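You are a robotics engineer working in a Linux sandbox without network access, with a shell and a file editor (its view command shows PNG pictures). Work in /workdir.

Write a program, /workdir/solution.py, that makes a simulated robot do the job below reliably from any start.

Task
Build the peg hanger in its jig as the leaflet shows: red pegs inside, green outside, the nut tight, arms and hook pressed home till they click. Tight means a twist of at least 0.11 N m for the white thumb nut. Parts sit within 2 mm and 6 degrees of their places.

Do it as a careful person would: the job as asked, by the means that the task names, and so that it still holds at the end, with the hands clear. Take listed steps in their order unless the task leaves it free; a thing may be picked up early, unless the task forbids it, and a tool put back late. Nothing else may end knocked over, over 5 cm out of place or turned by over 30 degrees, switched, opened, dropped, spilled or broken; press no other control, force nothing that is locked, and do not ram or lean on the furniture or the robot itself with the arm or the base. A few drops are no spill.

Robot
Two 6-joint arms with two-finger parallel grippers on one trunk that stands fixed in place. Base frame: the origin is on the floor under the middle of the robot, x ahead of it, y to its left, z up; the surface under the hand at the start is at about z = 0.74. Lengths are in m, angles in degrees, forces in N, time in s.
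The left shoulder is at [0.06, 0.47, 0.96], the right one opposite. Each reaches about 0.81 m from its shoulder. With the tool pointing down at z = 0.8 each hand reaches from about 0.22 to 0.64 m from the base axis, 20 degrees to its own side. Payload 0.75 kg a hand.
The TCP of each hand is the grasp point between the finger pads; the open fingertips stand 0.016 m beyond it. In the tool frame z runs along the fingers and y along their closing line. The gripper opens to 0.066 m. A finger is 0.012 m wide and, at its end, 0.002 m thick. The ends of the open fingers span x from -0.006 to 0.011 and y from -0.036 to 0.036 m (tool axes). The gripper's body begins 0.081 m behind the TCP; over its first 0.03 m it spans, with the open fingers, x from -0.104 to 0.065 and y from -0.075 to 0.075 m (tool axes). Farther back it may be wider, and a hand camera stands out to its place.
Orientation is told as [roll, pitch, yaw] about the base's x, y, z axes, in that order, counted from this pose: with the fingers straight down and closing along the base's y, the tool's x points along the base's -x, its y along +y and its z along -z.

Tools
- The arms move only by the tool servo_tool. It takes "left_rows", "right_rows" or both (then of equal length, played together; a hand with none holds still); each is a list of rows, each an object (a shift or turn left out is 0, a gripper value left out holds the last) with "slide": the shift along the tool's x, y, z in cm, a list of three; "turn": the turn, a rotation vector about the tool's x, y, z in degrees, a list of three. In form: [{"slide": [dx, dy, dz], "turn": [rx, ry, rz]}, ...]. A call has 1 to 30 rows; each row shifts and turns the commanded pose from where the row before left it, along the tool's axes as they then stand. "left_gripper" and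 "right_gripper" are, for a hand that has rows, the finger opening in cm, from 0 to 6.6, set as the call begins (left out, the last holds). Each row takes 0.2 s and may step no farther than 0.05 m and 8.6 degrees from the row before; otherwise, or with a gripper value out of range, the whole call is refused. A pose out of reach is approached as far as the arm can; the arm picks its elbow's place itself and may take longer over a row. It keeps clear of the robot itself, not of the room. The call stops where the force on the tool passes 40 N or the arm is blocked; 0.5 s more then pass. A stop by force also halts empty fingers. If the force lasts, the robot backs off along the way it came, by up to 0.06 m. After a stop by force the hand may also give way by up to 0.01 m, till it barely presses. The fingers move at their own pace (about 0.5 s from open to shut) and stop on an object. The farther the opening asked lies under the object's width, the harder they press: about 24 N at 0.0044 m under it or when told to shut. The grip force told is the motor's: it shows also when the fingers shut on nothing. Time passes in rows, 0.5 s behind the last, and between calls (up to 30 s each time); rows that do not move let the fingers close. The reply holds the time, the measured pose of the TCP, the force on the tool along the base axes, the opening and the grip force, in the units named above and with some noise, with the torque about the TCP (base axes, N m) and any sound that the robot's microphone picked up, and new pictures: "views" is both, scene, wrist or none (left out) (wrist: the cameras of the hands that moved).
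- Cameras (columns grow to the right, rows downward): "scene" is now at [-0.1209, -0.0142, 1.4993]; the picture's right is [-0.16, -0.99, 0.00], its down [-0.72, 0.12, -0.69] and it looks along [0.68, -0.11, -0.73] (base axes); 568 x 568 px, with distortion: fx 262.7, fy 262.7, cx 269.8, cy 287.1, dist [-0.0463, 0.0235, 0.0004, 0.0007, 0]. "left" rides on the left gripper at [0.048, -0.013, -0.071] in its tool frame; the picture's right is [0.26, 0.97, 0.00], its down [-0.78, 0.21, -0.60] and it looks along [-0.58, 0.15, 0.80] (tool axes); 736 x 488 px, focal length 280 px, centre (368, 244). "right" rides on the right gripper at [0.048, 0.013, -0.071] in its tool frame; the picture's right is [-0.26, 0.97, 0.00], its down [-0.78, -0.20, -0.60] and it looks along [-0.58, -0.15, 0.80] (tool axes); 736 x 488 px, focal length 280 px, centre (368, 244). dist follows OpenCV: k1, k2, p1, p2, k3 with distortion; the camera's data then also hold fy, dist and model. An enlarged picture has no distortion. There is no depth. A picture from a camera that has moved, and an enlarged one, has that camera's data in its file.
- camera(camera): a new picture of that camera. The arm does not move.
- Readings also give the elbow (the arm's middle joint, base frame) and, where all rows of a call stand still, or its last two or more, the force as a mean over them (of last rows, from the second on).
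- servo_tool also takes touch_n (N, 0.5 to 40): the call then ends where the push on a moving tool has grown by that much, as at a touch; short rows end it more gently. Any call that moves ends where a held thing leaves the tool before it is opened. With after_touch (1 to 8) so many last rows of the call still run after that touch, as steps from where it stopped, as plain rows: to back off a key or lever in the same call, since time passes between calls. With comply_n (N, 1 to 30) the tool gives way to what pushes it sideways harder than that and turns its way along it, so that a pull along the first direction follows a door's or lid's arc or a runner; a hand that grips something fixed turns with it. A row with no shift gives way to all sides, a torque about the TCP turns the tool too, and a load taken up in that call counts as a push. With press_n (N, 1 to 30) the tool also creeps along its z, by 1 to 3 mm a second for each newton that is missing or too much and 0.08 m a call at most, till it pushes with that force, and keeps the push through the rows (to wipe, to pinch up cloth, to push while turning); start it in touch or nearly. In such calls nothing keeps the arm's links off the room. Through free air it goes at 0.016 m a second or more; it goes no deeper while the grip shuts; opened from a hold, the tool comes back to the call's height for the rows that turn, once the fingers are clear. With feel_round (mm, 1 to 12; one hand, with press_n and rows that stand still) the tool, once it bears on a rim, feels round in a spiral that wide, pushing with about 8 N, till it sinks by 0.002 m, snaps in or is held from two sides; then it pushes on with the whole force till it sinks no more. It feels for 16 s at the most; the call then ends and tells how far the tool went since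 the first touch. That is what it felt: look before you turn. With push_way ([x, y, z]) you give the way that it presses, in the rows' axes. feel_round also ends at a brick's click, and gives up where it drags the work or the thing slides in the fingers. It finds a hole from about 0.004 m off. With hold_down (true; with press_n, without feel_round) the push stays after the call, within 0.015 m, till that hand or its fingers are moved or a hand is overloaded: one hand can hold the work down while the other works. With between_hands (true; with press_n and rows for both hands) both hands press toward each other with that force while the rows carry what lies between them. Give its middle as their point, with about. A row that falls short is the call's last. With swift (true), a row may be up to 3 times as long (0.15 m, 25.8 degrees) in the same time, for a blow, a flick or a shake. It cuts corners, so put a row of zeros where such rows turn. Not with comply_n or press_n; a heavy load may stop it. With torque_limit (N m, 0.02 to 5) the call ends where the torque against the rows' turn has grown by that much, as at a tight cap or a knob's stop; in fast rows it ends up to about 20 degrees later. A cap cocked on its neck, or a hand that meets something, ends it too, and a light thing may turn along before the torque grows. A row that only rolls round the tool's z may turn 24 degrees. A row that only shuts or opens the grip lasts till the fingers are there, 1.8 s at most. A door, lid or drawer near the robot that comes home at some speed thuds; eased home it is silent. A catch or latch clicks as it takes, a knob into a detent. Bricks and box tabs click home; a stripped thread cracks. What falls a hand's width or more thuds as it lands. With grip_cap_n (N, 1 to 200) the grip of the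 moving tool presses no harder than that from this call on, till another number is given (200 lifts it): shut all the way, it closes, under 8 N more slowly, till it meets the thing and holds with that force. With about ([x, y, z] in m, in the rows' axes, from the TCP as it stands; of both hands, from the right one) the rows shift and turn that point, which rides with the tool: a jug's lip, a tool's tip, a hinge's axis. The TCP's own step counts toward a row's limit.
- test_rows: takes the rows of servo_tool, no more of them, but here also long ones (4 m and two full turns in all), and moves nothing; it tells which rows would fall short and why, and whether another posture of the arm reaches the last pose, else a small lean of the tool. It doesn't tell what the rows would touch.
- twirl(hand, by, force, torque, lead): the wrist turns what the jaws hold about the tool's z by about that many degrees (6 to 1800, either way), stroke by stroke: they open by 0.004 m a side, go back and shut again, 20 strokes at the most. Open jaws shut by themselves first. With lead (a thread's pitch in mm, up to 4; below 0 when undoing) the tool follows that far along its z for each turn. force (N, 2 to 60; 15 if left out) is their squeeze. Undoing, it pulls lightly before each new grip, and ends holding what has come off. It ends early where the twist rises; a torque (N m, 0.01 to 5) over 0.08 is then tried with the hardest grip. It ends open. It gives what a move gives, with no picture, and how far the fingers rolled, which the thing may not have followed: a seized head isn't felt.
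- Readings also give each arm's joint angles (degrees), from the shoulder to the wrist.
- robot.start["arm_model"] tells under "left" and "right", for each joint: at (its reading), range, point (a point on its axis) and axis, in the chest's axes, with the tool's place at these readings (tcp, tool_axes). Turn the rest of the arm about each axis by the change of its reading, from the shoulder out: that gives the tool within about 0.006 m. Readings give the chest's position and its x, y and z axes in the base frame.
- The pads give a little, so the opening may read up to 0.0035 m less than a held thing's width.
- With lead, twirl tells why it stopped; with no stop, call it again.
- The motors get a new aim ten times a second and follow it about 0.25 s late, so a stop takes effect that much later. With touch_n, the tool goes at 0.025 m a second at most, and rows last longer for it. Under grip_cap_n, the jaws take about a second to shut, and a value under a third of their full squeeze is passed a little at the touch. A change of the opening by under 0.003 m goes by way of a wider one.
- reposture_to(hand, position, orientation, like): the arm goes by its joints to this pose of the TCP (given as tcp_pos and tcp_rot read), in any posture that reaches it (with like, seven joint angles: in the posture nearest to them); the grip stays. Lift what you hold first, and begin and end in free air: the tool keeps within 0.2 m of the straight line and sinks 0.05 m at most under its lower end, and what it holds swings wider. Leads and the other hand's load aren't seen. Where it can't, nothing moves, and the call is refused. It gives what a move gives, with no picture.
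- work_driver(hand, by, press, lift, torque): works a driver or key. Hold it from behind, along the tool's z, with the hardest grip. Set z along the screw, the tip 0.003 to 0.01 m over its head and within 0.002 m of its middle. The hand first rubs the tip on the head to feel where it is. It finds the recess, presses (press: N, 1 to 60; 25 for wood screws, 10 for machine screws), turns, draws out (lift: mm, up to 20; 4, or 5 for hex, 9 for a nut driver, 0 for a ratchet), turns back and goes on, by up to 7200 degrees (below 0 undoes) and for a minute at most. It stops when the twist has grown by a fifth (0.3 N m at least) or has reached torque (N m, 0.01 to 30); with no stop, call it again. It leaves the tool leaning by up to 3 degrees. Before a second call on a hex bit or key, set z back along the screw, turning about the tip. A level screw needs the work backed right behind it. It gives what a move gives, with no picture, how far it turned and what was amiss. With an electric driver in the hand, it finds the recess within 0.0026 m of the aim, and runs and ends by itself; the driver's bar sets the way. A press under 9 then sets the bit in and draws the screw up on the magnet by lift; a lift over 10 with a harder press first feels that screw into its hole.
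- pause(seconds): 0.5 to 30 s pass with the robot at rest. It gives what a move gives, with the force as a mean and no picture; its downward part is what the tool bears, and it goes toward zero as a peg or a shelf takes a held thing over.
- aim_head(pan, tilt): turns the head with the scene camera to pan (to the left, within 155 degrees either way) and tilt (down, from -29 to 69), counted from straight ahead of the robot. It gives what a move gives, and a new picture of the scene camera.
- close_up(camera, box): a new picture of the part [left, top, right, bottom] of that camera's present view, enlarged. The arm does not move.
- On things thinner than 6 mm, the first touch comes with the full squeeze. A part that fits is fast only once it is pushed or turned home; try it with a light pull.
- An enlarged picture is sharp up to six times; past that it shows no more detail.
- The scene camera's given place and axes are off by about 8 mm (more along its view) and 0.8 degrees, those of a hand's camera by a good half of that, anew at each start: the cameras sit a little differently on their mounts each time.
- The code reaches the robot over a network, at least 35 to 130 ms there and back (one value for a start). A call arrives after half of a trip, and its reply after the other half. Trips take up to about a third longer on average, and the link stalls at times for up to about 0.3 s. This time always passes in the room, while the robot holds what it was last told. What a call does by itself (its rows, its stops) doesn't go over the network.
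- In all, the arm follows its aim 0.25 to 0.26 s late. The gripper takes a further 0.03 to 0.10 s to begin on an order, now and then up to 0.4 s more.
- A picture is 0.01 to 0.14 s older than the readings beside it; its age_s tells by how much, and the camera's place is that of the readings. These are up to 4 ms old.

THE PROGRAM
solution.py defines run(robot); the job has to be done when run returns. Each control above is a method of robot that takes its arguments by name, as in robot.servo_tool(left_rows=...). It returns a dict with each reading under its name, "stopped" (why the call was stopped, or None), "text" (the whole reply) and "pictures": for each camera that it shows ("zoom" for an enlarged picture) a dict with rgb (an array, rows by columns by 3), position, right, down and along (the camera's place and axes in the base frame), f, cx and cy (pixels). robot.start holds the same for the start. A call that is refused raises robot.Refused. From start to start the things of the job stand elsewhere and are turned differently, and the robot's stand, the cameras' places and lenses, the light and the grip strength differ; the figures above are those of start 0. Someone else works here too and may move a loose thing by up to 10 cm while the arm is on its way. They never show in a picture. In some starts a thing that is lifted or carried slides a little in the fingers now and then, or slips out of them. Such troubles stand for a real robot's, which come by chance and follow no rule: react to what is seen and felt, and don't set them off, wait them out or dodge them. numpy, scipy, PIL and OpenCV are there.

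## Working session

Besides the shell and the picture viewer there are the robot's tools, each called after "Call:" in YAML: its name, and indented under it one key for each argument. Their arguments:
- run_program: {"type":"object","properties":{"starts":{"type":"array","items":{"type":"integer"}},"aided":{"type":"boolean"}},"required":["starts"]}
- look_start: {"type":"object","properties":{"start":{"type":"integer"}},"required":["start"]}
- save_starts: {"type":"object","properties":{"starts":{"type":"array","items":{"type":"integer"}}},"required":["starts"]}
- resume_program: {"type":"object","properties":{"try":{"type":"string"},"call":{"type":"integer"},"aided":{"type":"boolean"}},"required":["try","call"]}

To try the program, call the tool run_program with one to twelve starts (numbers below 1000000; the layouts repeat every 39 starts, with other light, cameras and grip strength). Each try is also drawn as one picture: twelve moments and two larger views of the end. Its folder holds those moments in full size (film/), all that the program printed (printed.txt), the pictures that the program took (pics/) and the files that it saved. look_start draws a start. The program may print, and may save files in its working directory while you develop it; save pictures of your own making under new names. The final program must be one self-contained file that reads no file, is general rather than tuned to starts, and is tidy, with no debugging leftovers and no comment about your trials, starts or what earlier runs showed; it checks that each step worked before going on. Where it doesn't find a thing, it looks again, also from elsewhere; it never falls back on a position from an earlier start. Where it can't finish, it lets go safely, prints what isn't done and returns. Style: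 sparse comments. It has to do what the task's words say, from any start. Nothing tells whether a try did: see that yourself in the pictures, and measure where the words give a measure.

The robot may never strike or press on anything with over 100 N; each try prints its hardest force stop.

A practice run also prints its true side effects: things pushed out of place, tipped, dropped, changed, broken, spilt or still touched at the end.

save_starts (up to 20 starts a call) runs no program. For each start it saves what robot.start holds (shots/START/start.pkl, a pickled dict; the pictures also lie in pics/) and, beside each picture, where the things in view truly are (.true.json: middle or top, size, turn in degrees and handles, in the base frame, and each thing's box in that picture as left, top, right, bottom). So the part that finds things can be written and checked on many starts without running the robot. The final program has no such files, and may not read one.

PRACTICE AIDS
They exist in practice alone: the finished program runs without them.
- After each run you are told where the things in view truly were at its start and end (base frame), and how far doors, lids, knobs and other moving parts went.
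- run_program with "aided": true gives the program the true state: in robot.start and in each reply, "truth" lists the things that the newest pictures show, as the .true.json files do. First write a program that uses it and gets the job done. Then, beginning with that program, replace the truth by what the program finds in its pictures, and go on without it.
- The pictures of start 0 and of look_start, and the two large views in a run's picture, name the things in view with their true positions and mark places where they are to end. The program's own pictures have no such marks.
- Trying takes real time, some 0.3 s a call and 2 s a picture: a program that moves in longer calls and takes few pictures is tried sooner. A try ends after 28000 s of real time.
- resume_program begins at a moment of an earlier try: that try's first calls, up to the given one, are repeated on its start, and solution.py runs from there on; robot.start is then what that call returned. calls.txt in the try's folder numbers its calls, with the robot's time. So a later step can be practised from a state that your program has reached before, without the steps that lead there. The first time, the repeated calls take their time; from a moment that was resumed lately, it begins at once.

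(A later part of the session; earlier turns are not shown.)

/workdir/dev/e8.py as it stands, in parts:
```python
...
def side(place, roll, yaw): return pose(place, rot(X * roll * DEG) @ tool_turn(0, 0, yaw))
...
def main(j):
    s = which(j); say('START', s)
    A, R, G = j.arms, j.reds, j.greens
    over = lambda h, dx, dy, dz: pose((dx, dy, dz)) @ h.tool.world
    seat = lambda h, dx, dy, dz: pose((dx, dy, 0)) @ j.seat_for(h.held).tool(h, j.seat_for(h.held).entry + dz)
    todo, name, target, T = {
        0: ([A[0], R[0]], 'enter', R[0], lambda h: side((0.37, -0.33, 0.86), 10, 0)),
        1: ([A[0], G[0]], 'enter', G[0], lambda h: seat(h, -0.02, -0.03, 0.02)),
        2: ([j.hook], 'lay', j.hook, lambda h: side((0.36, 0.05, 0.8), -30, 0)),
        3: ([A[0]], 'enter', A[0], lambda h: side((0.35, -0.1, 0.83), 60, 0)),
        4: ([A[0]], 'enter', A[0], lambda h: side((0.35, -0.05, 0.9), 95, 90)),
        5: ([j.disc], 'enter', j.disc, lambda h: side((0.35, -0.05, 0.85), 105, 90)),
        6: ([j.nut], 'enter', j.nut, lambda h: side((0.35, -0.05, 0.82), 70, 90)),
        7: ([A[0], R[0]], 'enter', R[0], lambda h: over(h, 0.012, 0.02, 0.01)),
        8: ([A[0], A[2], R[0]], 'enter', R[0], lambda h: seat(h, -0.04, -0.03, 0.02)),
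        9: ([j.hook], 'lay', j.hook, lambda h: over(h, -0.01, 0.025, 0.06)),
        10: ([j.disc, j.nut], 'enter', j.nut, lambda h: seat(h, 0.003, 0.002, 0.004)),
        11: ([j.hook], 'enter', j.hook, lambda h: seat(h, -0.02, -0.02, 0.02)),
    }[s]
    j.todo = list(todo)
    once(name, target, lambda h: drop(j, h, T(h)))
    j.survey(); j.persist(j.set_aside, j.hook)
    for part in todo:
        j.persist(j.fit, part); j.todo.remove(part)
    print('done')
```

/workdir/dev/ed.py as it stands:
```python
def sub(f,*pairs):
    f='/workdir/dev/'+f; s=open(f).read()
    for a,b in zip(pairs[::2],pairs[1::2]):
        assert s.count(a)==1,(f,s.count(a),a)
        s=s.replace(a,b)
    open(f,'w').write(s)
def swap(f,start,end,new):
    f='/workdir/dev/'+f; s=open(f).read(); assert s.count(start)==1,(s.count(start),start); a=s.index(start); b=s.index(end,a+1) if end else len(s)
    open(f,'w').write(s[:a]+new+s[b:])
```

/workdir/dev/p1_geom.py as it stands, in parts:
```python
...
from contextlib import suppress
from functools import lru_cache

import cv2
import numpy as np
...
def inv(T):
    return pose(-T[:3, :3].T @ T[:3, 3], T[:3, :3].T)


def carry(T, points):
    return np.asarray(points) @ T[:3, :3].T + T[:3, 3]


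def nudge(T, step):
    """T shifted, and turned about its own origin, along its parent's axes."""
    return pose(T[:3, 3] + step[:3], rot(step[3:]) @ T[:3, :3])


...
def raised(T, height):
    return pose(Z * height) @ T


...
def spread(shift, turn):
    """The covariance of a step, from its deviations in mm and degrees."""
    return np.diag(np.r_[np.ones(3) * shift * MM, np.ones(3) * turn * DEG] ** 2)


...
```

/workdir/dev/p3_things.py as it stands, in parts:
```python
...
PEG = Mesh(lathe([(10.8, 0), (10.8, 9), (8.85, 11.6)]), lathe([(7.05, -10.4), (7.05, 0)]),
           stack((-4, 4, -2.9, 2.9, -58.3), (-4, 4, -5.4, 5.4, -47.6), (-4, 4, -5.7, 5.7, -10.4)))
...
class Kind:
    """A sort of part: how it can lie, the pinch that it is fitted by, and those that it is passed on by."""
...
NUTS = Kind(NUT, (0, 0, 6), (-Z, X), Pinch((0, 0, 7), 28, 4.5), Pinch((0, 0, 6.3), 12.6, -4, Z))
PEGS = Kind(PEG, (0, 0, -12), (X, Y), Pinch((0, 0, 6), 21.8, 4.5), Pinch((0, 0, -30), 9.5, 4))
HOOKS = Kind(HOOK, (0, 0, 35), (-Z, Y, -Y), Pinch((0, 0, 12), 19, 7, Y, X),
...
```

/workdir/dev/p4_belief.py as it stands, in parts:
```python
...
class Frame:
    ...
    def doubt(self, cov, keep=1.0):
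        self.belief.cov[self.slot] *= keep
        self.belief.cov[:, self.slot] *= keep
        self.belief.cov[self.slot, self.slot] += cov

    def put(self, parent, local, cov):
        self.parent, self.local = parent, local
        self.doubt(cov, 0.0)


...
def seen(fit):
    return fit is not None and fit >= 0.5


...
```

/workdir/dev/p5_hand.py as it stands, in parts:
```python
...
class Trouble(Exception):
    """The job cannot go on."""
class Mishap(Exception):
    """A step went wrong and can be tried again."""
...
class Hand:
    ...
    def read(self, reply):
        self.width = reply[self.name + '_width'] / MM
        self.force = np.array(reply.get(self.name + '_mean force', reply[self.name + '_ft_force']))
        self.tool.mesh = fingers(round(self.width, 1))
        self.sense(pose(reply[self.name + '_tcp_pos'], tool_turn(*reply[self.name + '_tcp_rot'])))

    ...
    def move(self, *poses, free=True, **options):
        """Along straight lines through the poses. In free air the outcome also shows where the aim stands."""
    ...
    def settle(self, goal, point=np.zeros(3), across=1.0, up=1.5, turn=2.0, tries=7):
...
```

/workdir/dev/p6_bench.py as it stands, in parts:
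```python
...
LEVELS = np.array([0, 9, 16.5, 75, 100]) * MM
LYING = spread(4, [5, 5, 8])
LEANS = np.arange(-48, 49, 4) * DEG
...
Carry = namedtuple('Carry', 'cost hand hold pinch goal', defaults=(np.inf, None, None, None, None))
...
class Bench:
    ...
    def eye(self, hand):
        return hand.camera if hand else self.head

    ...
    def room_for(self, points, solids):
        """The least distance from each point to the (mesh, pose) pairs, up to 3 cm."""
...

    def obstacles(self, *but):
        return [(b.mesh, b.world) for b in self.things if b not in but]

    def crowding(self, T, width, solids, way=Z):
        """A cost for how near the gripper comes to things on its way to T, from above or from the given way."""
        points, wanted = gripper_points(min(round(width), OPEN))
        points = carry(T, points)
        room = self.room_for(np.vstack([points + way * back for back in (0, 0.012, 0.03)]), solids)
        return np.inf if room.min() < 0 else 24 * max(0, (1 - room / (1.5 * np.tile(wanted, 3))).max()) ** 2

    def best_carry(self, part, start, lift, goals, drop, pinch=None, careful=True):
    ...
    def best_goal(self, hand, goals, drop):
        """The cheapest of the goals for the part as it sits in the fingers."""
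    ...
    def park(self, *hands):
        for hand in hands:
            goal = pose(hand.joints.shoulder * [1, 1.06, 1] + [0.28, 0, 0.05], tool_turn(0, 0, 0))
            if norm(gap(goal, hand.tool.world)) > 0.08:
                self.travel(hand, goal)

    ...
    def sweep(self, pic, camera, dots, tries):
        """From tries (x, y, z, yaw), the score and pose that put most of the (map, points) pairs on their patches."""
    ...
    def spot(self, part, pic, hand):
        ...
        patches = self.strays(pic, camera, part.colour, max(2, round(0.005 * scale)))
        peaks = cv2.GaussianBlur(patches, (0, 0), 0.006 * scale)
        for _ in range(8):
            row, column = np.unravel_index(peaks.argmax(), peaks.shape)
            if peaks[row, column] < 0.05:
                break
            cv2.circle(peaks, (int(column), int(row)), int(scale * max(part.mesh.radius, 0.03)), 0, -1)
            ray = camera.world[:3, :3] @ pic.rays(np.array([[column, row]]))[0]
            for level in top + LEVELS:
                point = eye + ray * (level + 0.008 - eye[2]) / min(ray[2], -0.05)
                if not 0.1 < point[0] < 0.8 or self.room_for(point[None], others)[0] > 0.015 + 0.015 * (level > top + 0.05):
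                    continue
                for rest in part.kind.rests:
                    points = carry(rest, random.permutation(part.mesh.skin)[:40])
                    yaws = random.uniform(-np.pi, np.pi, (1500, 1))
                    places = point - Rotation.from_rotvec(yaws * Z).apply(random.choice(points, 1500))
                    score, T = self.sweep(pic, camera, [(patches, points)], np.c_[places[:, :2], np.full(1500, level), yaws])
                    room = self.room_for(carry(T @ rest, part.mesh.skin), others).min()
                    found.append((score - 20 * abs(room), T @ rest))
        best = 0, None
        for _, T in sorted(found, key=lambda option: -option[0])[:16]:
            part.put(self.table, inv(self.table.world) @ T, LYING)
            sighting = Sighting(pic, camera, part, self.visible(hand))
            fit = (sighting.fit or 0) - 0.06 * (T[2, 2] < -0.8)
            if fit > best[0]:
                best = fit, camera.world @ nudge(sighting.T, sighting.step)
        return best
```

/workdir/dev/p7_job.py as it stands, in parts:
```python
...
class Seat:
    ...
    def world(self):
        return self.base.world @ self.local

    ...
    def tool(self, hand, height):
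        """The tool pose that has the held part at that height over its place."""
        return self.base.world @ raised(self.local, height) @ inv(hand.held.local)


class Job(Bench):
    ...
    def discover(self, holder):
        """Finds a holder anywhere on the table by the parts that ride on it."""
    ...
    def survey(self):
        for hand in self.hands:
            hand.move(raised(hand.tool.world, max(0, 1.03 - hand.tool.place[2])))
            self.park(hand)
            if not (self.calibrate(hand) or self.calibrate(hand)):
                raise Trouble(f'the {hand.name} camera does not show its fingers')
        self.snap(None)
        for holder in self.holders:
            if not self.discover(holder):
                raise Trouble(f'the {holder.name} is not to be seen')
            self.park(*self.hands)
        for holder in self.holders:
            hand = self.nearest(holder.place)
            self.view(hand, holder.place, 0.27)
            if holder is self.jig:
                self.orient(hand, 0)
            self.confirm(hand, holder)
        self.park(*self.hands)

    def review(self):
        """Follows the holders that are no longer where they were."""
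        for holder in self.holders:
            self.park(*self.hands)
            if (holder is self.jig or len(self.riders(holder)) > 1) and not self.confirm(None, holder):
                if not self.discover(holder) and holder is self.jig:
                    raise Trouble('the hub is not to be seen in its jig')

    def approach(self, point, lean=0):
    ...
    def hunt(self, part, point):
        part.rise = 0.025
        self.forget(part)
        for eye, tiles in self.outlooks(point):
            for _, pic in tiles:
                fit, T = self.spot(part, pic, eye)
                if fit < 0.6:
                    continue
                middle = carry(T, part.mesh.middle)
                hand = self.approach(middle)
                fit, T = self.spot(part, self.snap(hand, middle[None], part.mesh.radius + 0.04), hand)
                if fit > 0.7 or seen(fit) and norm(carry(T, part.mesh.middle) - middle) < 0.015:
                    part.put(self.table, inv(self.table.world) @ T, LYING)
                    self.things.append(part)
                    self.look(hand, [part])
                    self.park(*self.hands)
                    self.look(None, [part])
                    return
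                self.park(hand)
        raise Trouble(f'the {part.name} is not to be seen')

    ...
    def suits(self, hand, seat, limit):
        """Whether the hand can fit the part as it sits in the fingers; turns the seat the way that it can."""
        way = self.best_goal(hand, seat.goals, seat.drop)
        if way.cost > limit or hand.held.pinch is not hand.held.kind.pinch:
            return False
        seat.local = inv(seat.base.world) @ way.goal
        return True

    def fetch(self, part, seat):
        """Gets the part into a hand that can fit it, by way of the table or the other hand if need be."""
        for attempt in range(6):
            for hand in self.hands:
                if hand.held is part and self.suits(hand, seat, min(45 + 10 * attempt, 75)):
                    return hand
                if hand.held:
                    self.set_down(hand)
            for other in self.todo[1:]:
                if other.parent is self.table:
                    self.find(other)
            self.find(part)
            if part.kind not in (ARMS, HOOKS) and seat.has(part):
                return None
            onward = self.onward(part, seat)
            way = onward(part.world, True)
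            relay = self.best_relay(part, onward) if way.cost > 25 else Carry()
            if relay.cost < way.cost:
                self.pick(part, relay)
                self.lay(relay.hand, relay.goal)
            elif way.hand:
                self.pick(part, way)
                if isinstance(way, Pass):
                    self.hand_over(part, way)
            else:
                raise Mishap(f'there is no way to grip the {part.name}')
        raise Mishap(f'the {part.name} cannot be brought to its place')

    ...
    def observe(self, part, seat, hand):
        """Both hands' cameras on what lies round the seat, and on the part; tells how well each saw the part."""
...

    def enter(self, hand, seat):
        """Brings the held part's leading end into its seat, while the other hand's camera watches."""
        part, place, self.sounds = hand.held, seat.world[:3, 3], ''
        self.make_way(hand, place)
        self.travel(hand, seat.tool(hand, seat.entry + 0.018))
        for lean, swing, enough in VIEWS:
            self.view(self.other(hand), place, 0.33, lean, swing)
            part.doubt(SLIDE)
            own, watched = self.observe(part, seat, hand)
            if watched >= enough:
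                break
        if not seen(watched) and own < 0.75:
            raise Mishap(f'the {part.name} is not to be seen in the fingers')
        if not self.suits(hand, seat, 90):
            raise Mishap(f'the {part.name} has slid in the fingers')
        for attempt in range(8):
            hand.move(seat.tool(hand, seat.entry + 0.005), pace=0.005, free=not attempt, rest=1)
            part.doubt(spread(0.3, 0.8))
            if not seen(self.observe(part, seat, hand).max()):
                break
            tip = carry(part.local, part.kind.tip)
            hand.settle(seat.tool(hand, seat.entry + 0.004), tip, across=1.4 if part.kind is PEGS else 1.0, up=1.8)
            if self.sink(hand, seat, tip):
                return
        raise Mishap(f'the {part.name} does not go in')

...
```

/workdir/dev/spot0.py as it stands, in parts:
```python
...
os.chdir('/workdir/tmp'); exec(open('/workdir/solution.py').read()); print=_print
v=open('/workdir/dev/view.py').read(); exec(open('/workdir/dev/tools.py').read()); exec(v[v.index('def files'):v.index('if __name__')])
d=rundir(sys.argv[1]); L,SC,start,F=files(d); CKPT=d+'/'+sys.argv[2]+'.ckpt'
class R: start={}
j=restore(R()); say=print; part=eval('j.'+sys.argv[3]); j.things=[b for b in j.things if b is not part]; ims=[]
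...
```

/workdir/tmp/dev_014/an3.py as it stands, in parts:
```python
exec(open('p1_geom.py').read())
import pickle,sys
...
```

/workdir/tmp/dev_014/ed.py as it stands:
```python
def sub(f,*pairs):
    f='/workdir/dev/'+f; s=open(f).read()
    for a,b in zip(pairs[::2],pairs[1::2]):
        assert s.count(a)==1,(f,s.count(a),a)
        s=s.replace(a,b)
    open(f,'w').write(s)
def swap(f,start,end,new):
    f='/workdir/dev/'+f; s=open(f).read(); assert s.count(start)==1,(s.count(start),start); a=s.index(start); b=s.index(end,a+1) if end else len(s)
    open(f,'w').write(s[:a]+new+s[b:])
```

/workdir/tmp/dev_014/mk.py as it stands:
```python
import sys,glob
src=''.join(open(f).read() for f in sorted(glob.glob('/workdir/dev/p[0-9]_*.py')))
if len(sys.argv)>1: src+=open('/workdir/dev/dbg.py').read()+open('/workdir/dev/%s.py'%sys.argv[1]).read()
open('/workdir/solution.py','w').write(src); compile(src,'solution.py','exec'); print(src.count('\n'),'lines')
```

```bash
cd /workdir/dev; python3 - <<'EOF'
import sys; sys.path.insert(0,'/workdir/dev')
from ed import *
sub('p1_geom.py','from functools import lru_cache\n','from functools import lru_cache\nfrom itertools import product\n')
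sub('p3_things.py','PEGS = Kind(PEG, (0, 0, -12), (X, Y),','PEGS = Kind(PEG, (0, 0, -12), (X, Y, -Z, Z),')
swap('p6_bench.py','''            for level in top + LEVELS:
''','''        best = 0, None
        for _, T in sorted(found''','''            for level, rest in product(top + LEVELS, part.kind.rests):
                points = carry(rest, random.permutation(part.mesh.skin)[:40])
                yaws = random.uniform(-np.pi, np.pi, (1500, 1))
                marks = Rotation.from_rotvec(yaws * Z).apply(random.choice(points, 1500))
                places = eye + ray * (level + marks[:, 2:] - eye[2]) / min(ray[2], -0.05) - marks
                if 0.1 < places[:, 0].mean() < 0.8 and abs(self.room_for(places[:80], others)).min() < 0.003:
                    score, T = self.sweep(pic, camera, [(patches, points)], np.c_[places, yaws])
                    found.append((score - 20 * abs(self.hover(part, T @ rest)), T @ rest))
''')
sub('p6_bench.py','''    def obstacles(self, *but):
        return [(b.mesh, b.world) for b in self.things if b not in but]
''','''    def obstacles(self, *but):
        return [(b.mesh, b.world) for b in self.things if b not in but]

    def hover(self, part, W):
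        """How far a part at W is from touching anything."""
        return self.room_for(carry(W, part.mesh.skin), self.obstacles(part)).min()
''',
'''        return np.inf if room.min() < 0 else 24 * max(0, (1 - room / (1.5 * np.tile(wanted, 3))).max()) ** 2
''','''        wanted = np.tile(wanted, 3)
        if (room < np.minimum(wanted - 0.003, 0)).any():
            return np.inf
        return 24 * max(0, (1 - room / (1.5 * wanted)).max()) ** 2
''',
'LYING = spread(4, [5, 5, 8])','LYING = spread([4, 4, 2], [5, 5, 8])',
'''        for _, T in sorted(found, key=lambda option: -option[0])[:16]:''','''        for _, T in sorted(found, key=lambda option: -option[0])[:20]:''',
'''            fit = (sighting.fit or 0) - 0.06 * (T[2, 2] < -0.8)
            if fit > best[0]:
                best = fit, camera.world @ nudge(sighting.T, sighting.step)
''','''            fit = (sighting.fit or 0) - 0.06 * (T[2, 2] < -0.8) - 5 * abs(self.hover(part, T))
            if fit > best[0]:
                T = camera.world @ nudge(sighting.T, sighting.step)
                best = fit, raised(T, np.clip(-self.hover(part, T), -0.004, 0.004))
''')
sub('p7_job.py','''        if not self.suits(hand, seat, 90):
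''','''        if self.best_goal(hand, seat.world[None], seat.drop).cost > 90:
''',
'''if way.cost > 25 else Carry()''','''if way.cost > (25 if part.upright else 45) else Carry()''',
'''                    part.put(self.table, inv(self.table.world) @ T, LYING)
                    self.things.append(part)
''','''                    part.put(self.table, inv(self.table.world) @ T, spread([4, 4, 1], [3, 3, 8]))
                    self.things.append(part)
''')
s=open('e8.py').read()
a=s.index('        0: ('); b=s.index('    }[s]')
s=s[:a]+'''        0: ([A[0], R[0]], 'enter', R[0], lambda h: over(h, -0.005, 0.03, 0.03)),
        1: ([A[0], G[0]], 'enter', G[0], lambda h: seat(h, -0.1, -0.08, 0.02)),
        3: ([A[0]], 'enter', A[0], lambda h: side((0.38, -0.28, 0.82), 45, 0)),
        5: ([A[0], A[3], j.disc], 'enter', j.disc, lambda h: seat(h, -0.03, -0.035, 0.02)),
        6: ([j.nut], 'enter', j.nut, lambda h: side((0.37, -0.28, 0.81), 62, 90)),
        7: ([A[0], R[0]], 'enter', R[0], lambda h: over(h, 0.012, 0.02, 0.01)),
        8: ([A[0]], 'enter', A[0], lambda h: seat(h, -0.01, -0.012, 0.015)),
        10: ([A[0], A[3], j.disc, j.nut], 'enter', j.nut, lambda h: seat(h, 0.003, 0.002, 0.004)),
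'''+s[b:]
s=s.replace("j.todo = list(todo)","j.todo = list(todo) + [j.hook]")
open('e8.py','w').write(s)
EOF
python3 mk.py e8; cat spot0.py
```

```text
2013 lines
# spot0.py RUN ckpt partindex n n ...
import sys,os
os.chdir('/workdir/tmp'); exec(open('/workdir/solution.py').read()); print=_print
v=open('/workdir/dev/view.py').read(); exec(open('/workdir/dev/tools.py').read()); exec(v[v.index('def files'):v.index('if __name__')])
d=rundir(sys.argv[1]); L,SC,start,F=files(d); CKPT=d+'/'+sys.argv[2]+'.ckpt'
class R: start={}
j=restore(R()); say=print; part=eval('j.'+sys.argv[3]); j.things=[b for b in j.things if b is not part]; ims=[]
for n in map(int,sys.argv[4:]):
    name=L[n-1]['kw']['camera']; hand={'left':j.hands[0],'right':j.hands[1]}.get(name); p=load_pic(F[n],j.wood[name])
    if hand: hand.sense(p.told@inv(hand.mount))
    fit,T=j.spot(part,p,hand)
    ims.append(overlay(p,[(part.mesh,inv(j.eye(hand).world)@T,part.colour)]) if T is not None else p.raw)
save(ims,3)
```

Call:
run_program:
  starts: [0,1,3,5,6,7,8,10]

```text
start 0: the program ran to its end; ended at 251 s after 186 calls; force stops 0; side effects: none; picture: runs/019_start0/film.png
truly, at the start (base frame, m): white hanger arm middle [0.619, 0.249, 0.759], turned -1.0 degrees; red hanging peg middle [0.511, -0.37, 0.792], turned -91.0 degrees; green hanging peg middle [0.591, -0.371, 0.792], turned -91.0 degrees; white hanger arm middle [0.618, 0.189, 0.759], turned -1.0 degrees; red hanging peg middle [0.511, -0.42, 0.792], turned -91.0 degrees; green hanging peg middle [0.591, -0.421, 0.792], turned -91.0 degrees; white hanger arm middle [0.617, 0.129, 0.759], turned -1.0 degrees; red hanging peg middle [0.51, -0.47, 0.792], turned -91.0 degrees; green hanging peg middle [0.59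, -0.471, 0.792], turned -91.0 degrees; white hanger arm middle [0.616, 0.069, 0.759], turned -1.0 degrees; red hanging peg middle [0.51, -0.52, 0.792], turned -91.0 degrees; green hanging peg middle [0.59, -0.521, 0.792], turned -91.0 degrees; purple cover disc middle [0.501, 0.241, 0.754], turned 89.0 degrees; white thumb nut middle [0.499, 0.161, 0.755], turned 89.0 degrees; purple swivel hook middle [0.498, 0.081, 0.795], turned -91.0 degrees; orange t-shirt middle [0.611, 0.479, 0.775], its own corners (two of the hem, then the upper outer ends) [[0.583, 0.445, 0.746], [0.594, 0.503, 0.745], [0.579, 0.565, 0.745], [0.648, 0.431, 0.745]], the middle of its top edge [0.627, 0.535, 0.766], 20% lying open
truly, at the end (base frame, m): white hanger arm middle [0.63, -0.151, 0.83], turned -1.0 degrees; red hanging peg middle [0.628, -0.151, 0.817], turned -90.0 degrees; green hanging peg middle [0.591, -0.371, 0.792], turned -91.0 degrees; white hanger arm middle [0.617, 0.189, 0.759], turned -1.0 degrees; red hanging peg middle [0.511, -0.42, 0.792], turned -91.0 degrees; green hanging peg middle [0.59, -0.421, 0.792], turned -91.0 degrees; white hanger arm middle [0.616, 0.13, 0.759], turned -1.0 degrees; red hanging peg middle [0.51, -0.47, 0.792], turned -91.0 degrees; green hanging peg middle [0.59, -0.471, 0.792], turned -91.0 degrees; white hanger arm middle [0.615, 0.07, 0.759], turned -1.0 degrees; red hanging peg middle [0.51, -0.52, 0.792], turned -91.0 degrees; green hanging peg middle [0.59, -0.521, 0.792], turned -91.0 degrees; purple cover disc middle [0.5, 0.242, 0.754], turned 89.0 degrees; white thumb nut middle [0.498, 0.162, 0.755], turned 89.0 degrees; purple swivel hook middle [0.336, -0.093, 0.786], turned -61.0 degrees; purple hanger hub middle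 [0.555, -0.15, 0.84], turned -91.0 degrees
133 Trying again: dropped on purpose.
186 done

start 1: the program ran to its end; ended at 454 s after 336 calls; force stops 0; side effects: none; picture: runs/019_start1/film.png
truly, at the start (base frame, m): white hanger arm middle [0.616, 0.241, 0.759], turned 2.0 degrees; red hanging peg middle [0.52, -0.376, 0.792], turned -90.0 degrees; green hanging peg middle [0.6, -0.376, 0.792], turned -90.0 degrees; white hanger arm middle [0.618, 0.181, 0.759], turned 2.0 degrees; red hanging peg middle [0.52, -0.426, 0.792], turned -90.0 degrees; green hanging peg middle [0.6, -0.426, 0.792], turned -90.0 degrees; white hanger arm middle [0.619, 0.121, 0.759], turned 2.0 degrees; red hanging peg middle [0.52, -0.476, 0.792], turned -90.0 degrees; green hanging peg middle [0.6, -0.476, 0.792], turned -90.0 degrees; white hanger arm middle [0.621, 0.061, 0.759], turned 2.0 degrees; red hanging peg middle [0.519, -0.526, 0.792], turned -90.0 degrees; green hanging peg middle [0.599, -0.526, 0.792], turned -90.0 degrees; purple cover disc middle [0.498, 0.227, 0.754], turned 92.0 degrees; white thumb nut middle [0.5, 0.147, 0.755], turned 92.0 degrees; purple swivel hook middle [0.502, 0.067, 0.795], turned -88.0 degrees; peg board middle [0.57, -0.451, 0.777], turned -90.0 degrees
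truly, at the end (base frame, m): white hanger arm middle [0.629, -0.155, 0.829], turned -2.0 degrees; red hanging peg middle [0.52, -0.376, 0.792], turned -90.0 degrees; green hanging peg middle [0.679, -0.156, 0.817], turned 88.0 degrees; white hanger arm middle [0.617, 0.181, 0.759], turned 2.0 degrees; red hanging peg middle [0.52, -0.426, 0.792], turned -90.0 degrees; green hanging peg middle [0.6, -0.426, 0.792], turned -90.0 degrees; white hanger arm middle [0.619, 0.121, 0.759], turned 2.0 degrees; red hanging peg middle [0.52, -0.476, 0.792], turned -90.0 degrees; green hanging peg middle [0.6, -0.476, 0.792], turned -90.0 degrees; white hanger arm middle [0.621, 0.061, 0.759], turned 2.0 degrees; red hanging peg middle [0.519, -0.526, 0.792], turned -90.0 degrees; green hanging peg middle [0.599, -0.526, 0.792], turned -90.0 degrees; purple cover disc middle [0.497, 0.227, 0.754], turned 92.0 degrees; white thumb nut middle [0.5, 0.147, 0.755], turned 92.0 degrees; purple swivel hook middle [0.332, -0.092, 0.786], turned -60.0 degrees; purple hanger hub middle [0.554, -0.153, 0.841], turned -92.0 degrees
136 Trying again: dropped on purpose.
281 Trying again: the green peg sticks.
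336 done

start 3: the program ran to its end; ended at 217 s after 149 calls; force stops 0; side effects: none; picture: runs/019_start3/film.png
truly, at the start (base frame, m): white hanger arm middle [0.614, 0.245, 0.759], turned 0.0 degrees; red hanging peg middle [0.524, -0.375, 0.792], turned -89.0 degrees; green hanging peg middle [0.604, -0.374, 0.792], turned -89.0 degrees; white hanger arm middle [0.614, 0.185, 0.759], turned 0.0 degrees; red hanging peg middle [0.525, -0.425, 0.792], turned -89.0 degrees; green hanging peg middle [0.605, -0.424, 0.792], turned -89.0 degrees; white hanger arm middle [0.614, 0.125, 0.759], turned 0.0 degrees; red hanging peg middle [0.525, -0.475, 0.792], turned -89.0 degrees; green hanging peg middle [0.605, -0.474, 0.792], turned -89.0 degrees; white hanger arm middle [0.614, 0.065, 0.759], turned 0.0 degrees; red hanging peg middle [0.526, -0.525, 0.792], turned -89.0 degrees; green hanging peg middle [0.606, -0.524, 0.792], turned -89.0 degrees; purple cover disc middle [0.495, 0.235, 0.754], turned 90.0 degrees; white thumb nut middle [0.495, 0.155, 0.755], turned 90.0 degrees; purple swivel hook middle [0.495, 0.075, 0.795], turned -90.0 degrees; purple hanger hub middle [0.555, -0.15, 0.84], turned -90.0 degrees
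truly, at the end (base frame, m): white hanger arm middle [0.629, -0.151, 0.83], turned 0.0 degrees; red hanging peg middle [0.524, -0.375, 0.792], turned -89.0 degrees; green hanging peg middle [0.604, -0.374, 0.792], turned -89.0 degrees; white hanger arm middle [0.614, 0.185, 0.759], turned 0.0 degrees; red hanging peg middle [0.525, -0.425, 0.792], turned -89.0 degrees; green hanging peg middle [0.605, -0.424, 0.792], turned -89.0 degrees; white hanger arm middle [0.614, 0.125, 0.759], turned 0.0 degrees; red hanging peg middle [0.525, -0.475, 0.792], turned -89.0 degrees; green hanging peg middle [0.605, -0.474, 0.792], turned -89.0 degrees; white hanger arm middle [0.614, 0.065, 0.759], turned 0.0 degrees; red hanging peg middle [0.526, -0.525, 0.792], turned -89.0 degrees; green hanging peg middle [0.606, -0.524, 0.792], turned -89.0 degrees; purple cover disc middle [0.495, 0.235, 0.754], turned 90.0 degrees; white thumb nut middle [0.495, 0.155, 0.755], turned 90.0 degrees; purple swivel hook middle [0.333, -0.083, 0.786], turned -60.0 degrees; purple hanger hub middle [0.555, -0.15, 0.84], turned -90.0 degrees
103 Trying again: dropped on purpose.
149 done

start 5: the program ran to its end; ended at 411 s after 268 calls; force stops 0; side effects: none; picture: runs/019_start5/film.png
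truly, at the start (base frame, m): white hanger arm middle [0.614, 0.245, 0.759], turned 0.0 degrees; red hanging peg middle [0.522, -0.377, 0.792], turned -94.0 degrees; green hanging peg middle [0.602, -0.383, 0.792], turned -94.0 degrees; white hanger arm middle [0.614, 0.185, 0.759], turned 0.0 degrees; red hanging peg middle [0.518, -0.427, 0.792], turned -94.0 degrees; green hanging peg middle [0.598, -0.433, 0.792], turned -94.0 degrees; white hanger arm middle [0.614, 0.125, 0.759], turned 0.0 degrees; red hanging peg middle [0.514, -0.477, 0.792], turned -94.0 degrees; green hanging peg middle [0.594, -0.483, 0.792], turned -94.0 degrees; white hanger arm middle [0.614, 0.065, 0.759], turned 0.0 degrees; red hanging peg middle [0.511, -0.527, 0.792], turned -94.0 degrees; green hanging peg middle [0.59, -0.533, 0.792], turned -94.0 degrees; purple cover disc middle [0.495, 0.235, 0.754], turned 90.0 degrees; white thumb nut middle [0.495, 0.155, 0.755], turned 90.0 degrees; purple swivel hook middle [0.495, 0.075, 0.795], turned -90.0 degrees; purple hanger hub middle [0.555, -0.15, 0.84], turned -90.0 degrees
truly, at the end (base frame, m): white hanger arm middle [0.63, -0.149, 0.83], turned 0.0 degrees; red hanging peg middle [0.522, -0.377, 0.792], turned -94.0 degrees; green hanging peg middle [0.602, -0.383, 0.792], turned -94.0 degrees; white hanger arm middle [0.613, 0.185, 0.759], turned 0.0 degrees; red hanging peg middle [0.518, -0.427, 0.792], turned -94.0 degrees; green hanging peg middle [0.598, -0.433, 0.792], turned -94.0 degrees; white hanger arm middle [0.613, 0.125, 0.759], turned 0.0 degrees; red hanging peg middle [0.514, -0.477, 0.792], turned -94.0 degrees; green hanging peg middle [0.594, -0.483, 0.792], turned -94.0 degrees; white hanger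 arm middle [0.481, -0.15, 0.83], turned 180.0 degrees; red hanging peg middle [0.511, -0.527, 0.792], turned -94.0 degrees; green hanging peg middle [0.59, -0.533, 0.792], turned -94.0 degrees; purple cover disc middle [0.555, -0.149, 0.846], turned 16.0 degrees; white thumb nut middle [0.495, 0.156, 0.755], turned 90.0 degrees; purple swivel hook middle [0.336, -0.084, 0.786], turned -61.0 degrees; purple hanger hub middle [0.555, -0.15, 0.84], turned -90.0 degrees
214 Trying again: dropped on purpose.
268 done

start 6: the program ran to its end; ended at 342 s after 219 calls; force stops 0; side effects: none; picture: runs/019_start6/film.png
truly, at the start (base frame, m): white hanger arm middle [0.614, 0.245, 0.759], turned 0.0 degrees; red hanging peg middle [0.526, -0.369, 0.792], turned -91.0 degrees; green hanging peg middle [0.606, -0.37, 0.792], turned -91.0 degrees; white hanger arm middle [0.614, 0.185, 0.759], turned 0.0 degrees; red hanging peg middle [0.526, -0.419, 0.792], turned -91.0 degrees; green hanging peg middle [0.606, -0.42, 0.792], turned -91.0 degrees; white hanger arm middle [0.614, 0.125, 0.759], turned 0.0 degrees; red hanging peg middle [0.525, -0.469, 0.792], turned -91.0 degrees; green hanging peg middle [0.605, -0.47, 0.792], turned -91.0 degrees; white hanger arm middle [0.614, 0.065, 0.759], turned 0.0 degrees; red hanging peg middle [0.524, -0.519, 0.792], turned -91.0 degrees; green hanging peg middle [0.604, -0.52, 0.792], turned -91.0 degrees; purple cover disc middle [0.495, 0.235, 0.754], turned 90.0 degrees; white thumb nut middle [0.495, 0.155, 0.755], turned 90.0 degrees; purple swivel hook middle [0.495, 0.075, 0.795], turned -90.0 degrees; arm board middle [0.575, 0.155, 0.75], turned -90.0 degrees
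truly, at the end (base frame, m): white hanger arm middle [0.613, 0.245, 0.759], turned 0.0 degrees; red hanging peg middle [0.526, -0.369, 0.792], turned -91.0 degrees; green hanging peg middle [0.606, -0.37, 0.792], turned -91.0 degrees; white hanger arm middle [0.613, 0.185, 0.759], turned 0.0 degrees; red hanging peg middle [0.526, -0.419, 0.792], turned -91.0 degrees; green hanging peg middle [0.606, -0.42, 0.792], turned -91.0 degrees; white hanger arm middle [0.613, 0.125, 0.759], turned 0.0 degrees; red hanging peg middle [0.525, -0.469, 0.792], turned -91.0 degrees; green hanging peg middle [0.605, -0.47, 0.792], turned -91.0 degrees; white hanger arm middle [0.612, 0.065, 0.759], turned 0.0 degrees; red hanging peg middle [0.524, -0.519, 0.792], turned -91.0 degrees; green hanging peg middle [0.604, -0.52, 0.792], turned -91.0 degrees; purple cover disc middle [0.495, 0.236, 0.754], turned 90.0 degrees; white thumb nut middle [0.556, -0.15, 0.837], turned -136.0 degrees; purple swivel hook middle [0.325, -0.097, 0.786], turned -60.0 degrees; dish cloth middle [0.316, 0.494, 0.74], its own corners [[0.189, 0.624, 0.741], [0.184, 0.375, 0.741], [0.437, 0.368, 0.741], [0.441, 0.617, 0.741]], 100% lying open
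106 Trying again: dropped on purpose.
152 Trying again: the thumb nut is not seated.
216 Stopped the hub is not to be seen in its jig

start 7: the program ran to its end; ended at 257 s after 185 calls; force stops 0; side effects: none; picture: runs/019_start7/film.png
truly, at the start (base frame, m): white hanger arm middle [0.614, 0.245, 0.759], turned 0.0 degrees; red hanging peg middle [0.506, -0.384, 0.792], turned -86.0 degrees; green hanging peg middle [0.586, -0.378, 0.792], turned -86.0 degrees; white hanger arm middle [0.614, 0.185, 0.759], turned 0.0 degrees; red hanging peg middle [0.51, -0.434, 0.792], turned -86.0 degrees; green hanging peg middle [0.59, -0.427, 0.792], turned -86.0 degrees; white hanger arm middle [0.614, 0.125, 0.759], turned 0.0 degrees; red hanging peg middle [0.514, -0.483, 0.792], turned -86.0 degrees; green hanging peg middle [0.594, -0.477, 0.792], turned -86.0 degrees; white hanger arm middle [0.614, 0.065, 0.759], turned 0.0 degrees; red hanging peg middle [0.518, -0.533, 0.792], turned -86.0 degrees; green hanging peg middle [0.598, -0.527, 0.792], turned -86.0 degrees; purple cover disc middle [0.495, 0.235, 0.754], turned 90.0 degrees; white thumb nut middle [0.495, 0.155, 0.755], turned 90.0 degrees; purple swivel hook middle [0.495, 0.075, 0.795], turned -90.0 degrees; peg board middle [0.562, -0.455, 0.777], turned -86.0 degrees
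truly, at the end (base frame, m): white hanger arm middle [0.63, -0.15, 0.83], turned 0.0 degrees; red hanging peg middle [0.628, -0.15, 0.817], turned -89.0 degrees; green hanging peg middle [0.586, -0.377, 0.792], turned -86.0 degrees; white hanger arm middle [0.613, 0.185, 0.759], turned 0.0 degrees; red hanging peg middle [0.51, -0.433, 0.792], turned -86.0 degrees; green hanging peg middle [0.59, -0.427, 0.792], turned -86.0 degrees; white hanger arm middle [0.613, 0.125, 0.759], turned 0.0 degrees; red hanging peg middle [0.514, -0.483, 0.792], turned -86.0 degrees; green hanging peg middle [0.594, -0.477, 0.792], turned -86.0 degrees; white hanger arm middle [0.613, 0.065, 0.759], turned 0.0 degrees; red hanging peg middle [0.518, -0.533, 0.792], turned -86.0 degrees; green hanging peg middle [0.597, -0.527, 0.792], turned -86.0 degrees; purple cover disc middle [0.494, 0.235, 0.754], turned 90.0 degrees; white thumb nut middle [0.494, 0.155, 0.755], turned 90.0 degrees; purple swivel hook middle [0.335, -0.092, 0.786], turned -60.0 degrees; purple hanger hub middle [0.555, -0.15, 0.84], turned -90.0 degrees
132 Trying again: dropped on purpose.
185 done

start 8: the program ran to its end; ended at 331 s after 199 calls; force stops 0; side effects: none; picture: runs/019_start8/film.png
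truly, at the start (base frame, m): white hanger arm middle [0.616, 0.254, 0.759], turned -3.0 degrees; red hanging peg middle [0.52, -0.377, 0.792], turned -89.0 degrees; green hanging peg middle [0.6, -0.376, 0.792], turned -89.0 degrees; white hanger arm middle [0.613, 0.194, 0.759], turned -3.0 degrees; red hanging peg middle [0.521, -0.427, 0.792], turned -89.0 degrees; green hanging peg middle [0.601, -0.426, 0.792], turned -89.0 degrees; white hanger arm middle [0.61, 0.134, 0.759], turned -3.0 degrees; red hanging peg middle [0.522, -0.477, 0.792], turned -89.0 degrees; green hanging peg middle [0.602, -0.476, 0.792], turned -89.0 degrees; white hanger arm middle [0.608, 0.074, 0.759], turned -3.0 degrees; red hanging peg middle [0.524, -0.527, 0.792], turned -89.0 degrees; green hanging peg middle [0.604, -0.526, 0.792], turned -89.0 degrees; purple cover disc middle [0.497, 0.249, 0.754], turned 87.0 degrees; white thumb nut middle [0.494, 0.169, 0.755], turned 87.0 degrees; purple swivel hook middle [0.49, 0.089, 0.795], turned -93.0 degrees; peg board middle [0.572, -0.451, 0.777], turned -89.0 degrees
truly, at the end (base frame, m): white hanger arm middle [0.629, -0.151, 0.83], turned 0.0 degrees; red hanging peg middle [0.52, -0.377, 0.792], turned -89.0 degrees; green hanging peg middle [0.6, -0.376, 0.792], turned -89.0 degrees; white hanger arm middle [0.613, 0.194, 0.759], turned -3.0 degrees; red hanging peg middle [0.521, -0.427, 0.792], turned -89.0 degrees; green hanging peg middle [0.601, -0.426, 0.792], turned -89.0 degrees; white hanger arm middle [0.61, 0.134, 0.759], turned -3.0 degrees; red hanging peg middle [0.522, -0.477, 0.792], turned -89.0 degrees; green hanging peg middle [0.602, -0.476, 0.792], turned -89.0 degrees; white hanger arm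 middle [0.608, 0.074, 0.759], turned -3.0 degrees; red hanging peg middle [0.524, -0.527, 0.792], turned -89.0 degrees; green hanging peg middle [0.604, -0.526, 0.792], turned -89.0 degrees; purple cover disc middle [0.497, 0.249, 0.754], turned 87.0 degrees; white thumb nut middle [0.493, 0.169, 0.755], turned 87.0 degrees; purple swivel hook middle [0.328, -0.09, 0.786], turned -60.0 degrees; purple hanger hub middle [0.555, -0.15, 0.84], turned -90.0 degrees
100 Trying again: dropped on purpose.
199 done

start 10: the program ran to its end; ended at 503 s after 336 calls; force stops 0; side effects: none; picture: runs/019_start10/film.png
truly, at the start (base frame, m): white hanger arm middle [0.621, 0.273, 0.759], turned 0.0 degrees; red hanging peg middle [0.519, -0.387, 0.792], turned -89.0 degrees; green hanging peg middle [0.599, -0.386, 0.792], turned -89.0 degrees; white hanger arm middle [0.621, 0.213, 0.759], turned 0.0 degrees; red hanging peg middle [0.519, -0.437, 0.792], turned -89.0 degrees; green hanging peg middle [0.599, -0.436, 0.792], turned -89.0 degrees; white hanger arm middle [0.621, 0.153, 0.759], turned 0.0 degrees; red hanging peg middle [0.52, -0.487, 0.792], turned -89.0 degrees; green hanging peg middle [0.6, -0.486, 0.792], turned -89.0 degrees; white hanger arm middle [0.621, 0.093, 0.759], turned 0.0 degrees; red hanging peg middle [0.521, -0.537, 0.792], turned -89.0 degrees; green hanging peg middle [0.601, -0.536, 0.792], turned -89.0 degrees; purple cover disc middle [0.503, 0.263, 0.754], turned 90.0 degrees; white thumb nut middle [0.503, 0.183, 0.755], turned 90.0 degrees; purple swivel hook middle [0.503, 0.103, 0.795], turned -90.0 degrees; peg board middle [0.57, -0.461, 0.777], turned -89.0 degrees
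truly, at the end (base frame, m): white hanger arm middle [0.63, -0.15, 0.83], turned 0.0 degrees; red hanging peg middle [0.519, -0.387, 0.792], turned -89.0 degrees; green hanging peg middle [0.599, -0.386, 0.792], turned -89.0 degrees; white hanger arm middle [0.621, 0.214, 0.759], turned 0.0 degrees; red hanging peg middle [0.519, -0.437, 0.792], turned -89.0 degrees; green hanging peg middle [0.599, -0.436, 0.792], turned -89.0 degrees; white hanger arm middle [0.62, 0.154, 0.759], turned 0.0 degrees; red hanging peg middle [0.52, -0.487, 0.792], turned -89.0 degrees; green hanging peg middle [0.6, -0.486, 0.792], turned -89.0 degrees; white hanger arm middle [0.481, -0.15, 0.83], turned 180.0 degrees; red hanging peg middle [0.521, -0.537, 0.792], turned -89.0 degrees; green hanging peg middle [0.601, -0.536, 0.792], turned -89.0 degrees; purple cover disc middle [0.555, -0.149, 0.846], turned 55.0 degrees; white thumb nut middle [0.555, -0.15, 0.87], turned -96.0 degrees; purple swivel hook middle [0.329, -0.094, 0.786], turned -60.0 degrees; purple hanger hub middle [0.555, -0.15, 0.84], turned -90.0 degrees
263 Trying again: dropped on purpose.
285 Trying again: the thumb nut is not where it was.
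336 done
```

```bash
cd /workdir; for s in 1 10 8; do echo "== $s"; grep -E ">> (HAND|HUNT|SET_|ENTER)|PLAN|SPOT|DROP|!!|PRINT" runs/019_start$s/trace.txt | awk '/DROP/{f=1} f' | sed 's/\[[0-9.,Nonep fla()]*\] [0-9.]*$//' | cut -c1-140 | head -24; done
```

```text
== 1
 132 DROP green peg [ 571.6 -232.6  911.7]
 133    !! servo_tool ['heard: thud'] None
 136 PRINT Trying again: dropped on purpose.
 147 >> HUNT green peg 
 148 SPOT green peg None 0.99 [ 600.8 -241.1  765.9] up [-10.   -0.4   0.5] 
 150 SPOT green peg right 0.96 [ 571.4 -232.4  791.3] up [-0.2  0.1 10. ] 
 153 PLAN green peg Carry 23.9 right at [ 572.  -232.2  815.5] w 21.8 pick lean 36 yaw -59 goal [ 673.5 -152.7  839.6] yaw -1 lean 36
 166 >> ENTER right 
 281 PRINT Trying again: the green peg sticks.
 289 >> SET_DOWN right
 302 PLAN green peg Carry 23.0 right at [301.6 -31.  798.3] w 21.8 pick lean 32 yaw 72 goal [ 672.6 -159.   839.8] yaw 177 lean 31
 311 >> ENTER right 
 336 PRINT done
== 10
 259 DROP thumb nut [ 561.3 -152.2  887.7]
 260    !! servo_tool ['heard: thud'] None
 263 PRINT Trying again: dropped on purpose.
 277 >> HUNT thumb nut 
 278 SPOT thumb nut None 0.95 [ 526.  -193.3  817.3] up [ 0.2 -0.  10. ] 
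 280 SPOT thumb nut right 0.95 [ 578.  -207.   763.2] up [-0.3  0.2 10. ] 
 283 PLAN thumb nut Carry 7.0 right at [ 578.3 -207.   756.5] w 28 pick lean 36 yaw 72 goal [ 557.1 -150.4  850.9] yaw -45 lean 35
 285 PRINT Trying again: the thumb nut is not where it was.
 297 >> HUNT thumb nut 
 298 SPOT thumb nut None 0.94 [ 491.9 -207.4  763.4] up [ 0.1  0.4 10. ] 
 300 SPOT thumb nut right 0.96 [ 491.  -208.2  763.1] up [-0.1  0.2 10. ] [0.36, 0.97, 0.28, None, None, None, np.float64(0.0), None, None, 
 303 PLAN thumb nut Carry 0.4 right at [ 491.8 -207.4  757.3] w 28 pick lean 12 yaw 70 goal [ 557.  -150.5  851.1] yaw -90 lean 11
 315 >> ENTER right 
 336 PRINT done
== 8
  96 DROP arm [ 563.1 -168.8  859.2]
 100 PRINT Trying again: dropped on purpose.
 112 >> HUNT arm 
 113 SPOT arm None 0.81 [ 617.2 -210.   766.5] up [-0.1 -0.5 10. ] 
 115 SPOT arm right 0.87 [ 622.9 -211.7  767.4] up [  0.1  -0.2 -10. ] 
 118 PLAN arm Carry 35.7 right at [ 569.6 -221.5  765.5] w 12.6 pick lean 20 yaw 10 goal [330.   30.  748.8] yaw 180 lean 20
 143 PLAN arm Pass 24.3 left at [332.3  30.2 748.7] w 12.6 pick lean 40 yaw -0 goal [363.5  63.7 963.4] yaw -83 lean 57
 151 >> HAND_OVER arm 
 171 >> ENTER right 
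 193    !! servo_tool ['heard: snap'] None
 199 PRINT done
```

```bash
cd /workdir; awk '$1>=166 && $1<=200' runs/019_start1/trace.txt | grep -vE "see .* (arm|hub)" | sed 's/ mm / /g; s/ deg//g; s/  */ /g; s/at \[[^]]*\]//; s/ w [0-9.]*//; s/Tz [-0-9.]*//' | uniq | cut -c1-105 | head -50
```

```text
 166 see right green peg 0.88 [ 1.9 2.7 10.5] [ 1. -0.9 -1.8] TRIED [0.69, 0.76, 0.88]
 166 >> ENTER right 
 167 right move  err [-1.9 -0.7 3. ] [ 0.1 -0.3 -0.6] F [0.3 0.7 1.7]  
 168 left move  err [-1.7 -1.2 2.1] [-0.3 -0.1 -0.3] F [-7.2 6. -1.2]  
 169 see right green peg 0.89 [-0. -0.2 0.3] [ 0.5 0.5 -0.2] 
 170 see left green peg 0.96 [-2.3 0.7 -0.2] [-2.8 17.1 -7.4] TRIED [0.74, 0.96]
 171 right move  err [-0.2 -0.3 5. ] [ 0.3 -0.2 -0.1] F [-7.7 -5.5 -0.4]  
 172 see right green peg 0.66 [ 0.6 0.2 -0.8] [-0.5 0.1 0.4] TRIED [0.66, 0.65, 0.68]
 173 see left green peg 0.79 [ 0. -1.3 -0.1] [-11.1 46.2 -23.7] TRIED [0.34, 0.67, 0.79]
 174 right move  err [-41.3 -31.9 4.3] [ 0.6 -0.5 -0.4] F [-4.7 -4.7 0.2]  
 175 right move  err [-42. -32.8 0.3] [-0.3 0.5 0.1] F [-4.5 -4.6 0.4]  
 176 right move  err [-42.1 -32.2 -4.7] [-0.8 1.1 0.5] F [-1. -1.3 -0.1]  
 177 right move  err [-41.7 -32.5 -14.7] [-0.5 0.8 0.1] F [ 7.2 6.2 -1.8]  
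 178 right move  err [-42.1 -32.4 -4.5] [-0.3 0.3 0.5] F [ 8.5 5.9 -1.6]  
 179 right move  err [-43.1 -33.1 0.1] [0.1 0. 0.2] F [-1.6 -1.2 0.6]  
 180 right move  err [-41.1 -32. 8.3] [ 0.9 -0.9 -0.6] F [-6.9 -4.7 -0.9]  
 180 right settle False  err [-39.8 -30.8 8.4] [ 0.9 -0.9 -0.6] F [-6.9 -4.7 -0.9]  
 181 right move  err [-40.2 -30.9 -11.6] [-0.2 0.5 0.1] F [ 7.7 5.8 -1.1]  
 181 REL green peg tip [-40.5 -31.5 41.1] turn [-0.2 0.5 0.1]
 182 see right green peg 0.97 [-0. 0.6 1.2] [ 3.4 -0. 3.4] 
 183 see left green peg 0.95 [-0.3 -0.4 0.6] [0.1 0.2 0.2] 
 183 REL green peg tip [-40.3 -26.8 40.1] turn [ 4.9 -0.4 0.3]
 184 right move  err [-50.7 -41.5 3.3] [ 0.5 -0.3 -0.2] F [ 2.6 0.4 -1.5]  
 185 see right green peg 0.99 [ 0.1 -0. 0.4] [ 0.3 -0. 0. ] 
 186 see left green peg 0.97 [-0.3 0. 0.1] [-0. 0.1 0.1] 
 187 right move  err [-48.9 -42.7 4. ] [ 0.4 -0.5 -0.2] F [2.1 1. 1.6]  
 188 right move  err [-48.2 -41.8 1.8] [ 0.2 -0.2 -0.4] F [ 2. 1.5 -0.1]  
 189 right move  err [-49.8 -42.9 -3.1] [ 0. 0. -0.8] F [ 1.7 0.3 -1.7]  
 190 right move  err [-48.7 -41. 2.4] [ 0.1 -0.2 -0.3] F [ 3.8 2.3 -1.2]  
 191 right move  err [-50.6 -42.4 -4.1] [-0.2 0.3 -0.8] F [-1.5 -1.5 0.1]  
 192 right move  err [-48.7 -40.3 3.5] [ 0.2 -0. -0.4] F [-1.5 -0.9 0.4]  
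 193 right move  err [-49.8 -40.8 -17. ] [-1.4 1.9 0.4] F [ 0.7 0.2 -1.2]  
 193 right settle False  err [-52.2 -42.6 -17. ] [-1.4 1.9 0.4] F [ 0.7 0.2 -1.2]  
 195 right move  err [-49.2 -39.7 -0.2] [0.1 0.1 0.2] F [-3.6 -2.9 -1.8]  
 195 REL green peg tip [-48.8 -40. 52.3] turn [0.1 0.1 0.2]
 196 see right green peg 0.99 [ 0. -0. 0.2] [0.1 0. 0.1] 
 197 see left green peg 0.98 [-0.2 0.1 -0.1] [-0. 0.1 0.1] 
 197 REL green peg tip [-49.1 -38.7 51.7] turn [ 0.4 -0.1 0.5]
 198 right move  err [-51.5 -41.5 -12.4] [-0.4 0.9 0.6] F [ 6.9 5.1 -0.6]  
 199 see right green peg 1.0 [ 0. -0.1 0.1] [ 0. -0.1 0. ] 
 200 see left green peg 0.98 [-0.2 0.1 -0.1] [0. 0.1 0.1] 
```

```bash
cd /workdir/dev; python3 - <<'EOF'
import sys; sys.path.insert(0,'/workdir/dev')
from ed import *
sub('p7_job.py','''        if self.best_goal(hand, seat.world[None], seat.drop).cost > 90:
            raise Mishap(f'the {part.name} has slid in the fingers')
        for attempt in range(8):
            hand.move(seat.tool(hand, seat.entry + 0.005), pace=0.005, free=not attempt, rest=1)
            part.doubt(spread(0.3, 0.8))
            if not seen(self.observe(part, seat, hand).max()):
                break
            tip = carry(part.local, part.kind.tip)
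            hand.settle(seat.tool(hand, seat.entry + 0.004), tip, across=1.4 if part.kind is PEGS else 1.0, up=1.8)
''','''        for attempt in range(8):
            hand.move(self.poised(hand, seat, 0.005), pace=0.005, free=not attempt, rest=1)
            part.doubt(spread(0.3, 0.8))
            if not seen(self.observe(part, seat, hand).max()):
                break
            tip = carry(part.local, part.kind.tip)
            hand.settle(self.poised(hand, seat, 0.004), tip, across=1.4 if part.kind is PEGS else 1.0, up=1.8)
''',
'''    def enter(self, hand, seat):
''','''    def poised(self, hand, seat, height):
        """The tool pose with the held part that far above the rim."""
        if self.best_goal(hand, seat.world[None], seat.drop).cost > 120:
            raise Mishap(f'the {hand.held.name} has slid in the fingers')
        return seat.tool(hand, seat.entry + height)

    def enter(self, hand, seat):
''',
'''                if not self.discover(holder) and holder is self.jig:
                    raise Trouble('the hub is not to be seen in its jig')
''','''                self.discover(holder)
        self.park(*self.hands)
''')
EOF
python3 mk.py e0; mkdir -p /workdir/tmp/dev_020; cp *.py /workdir/tmp/dev_020/
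```

```text
1978 lines
```

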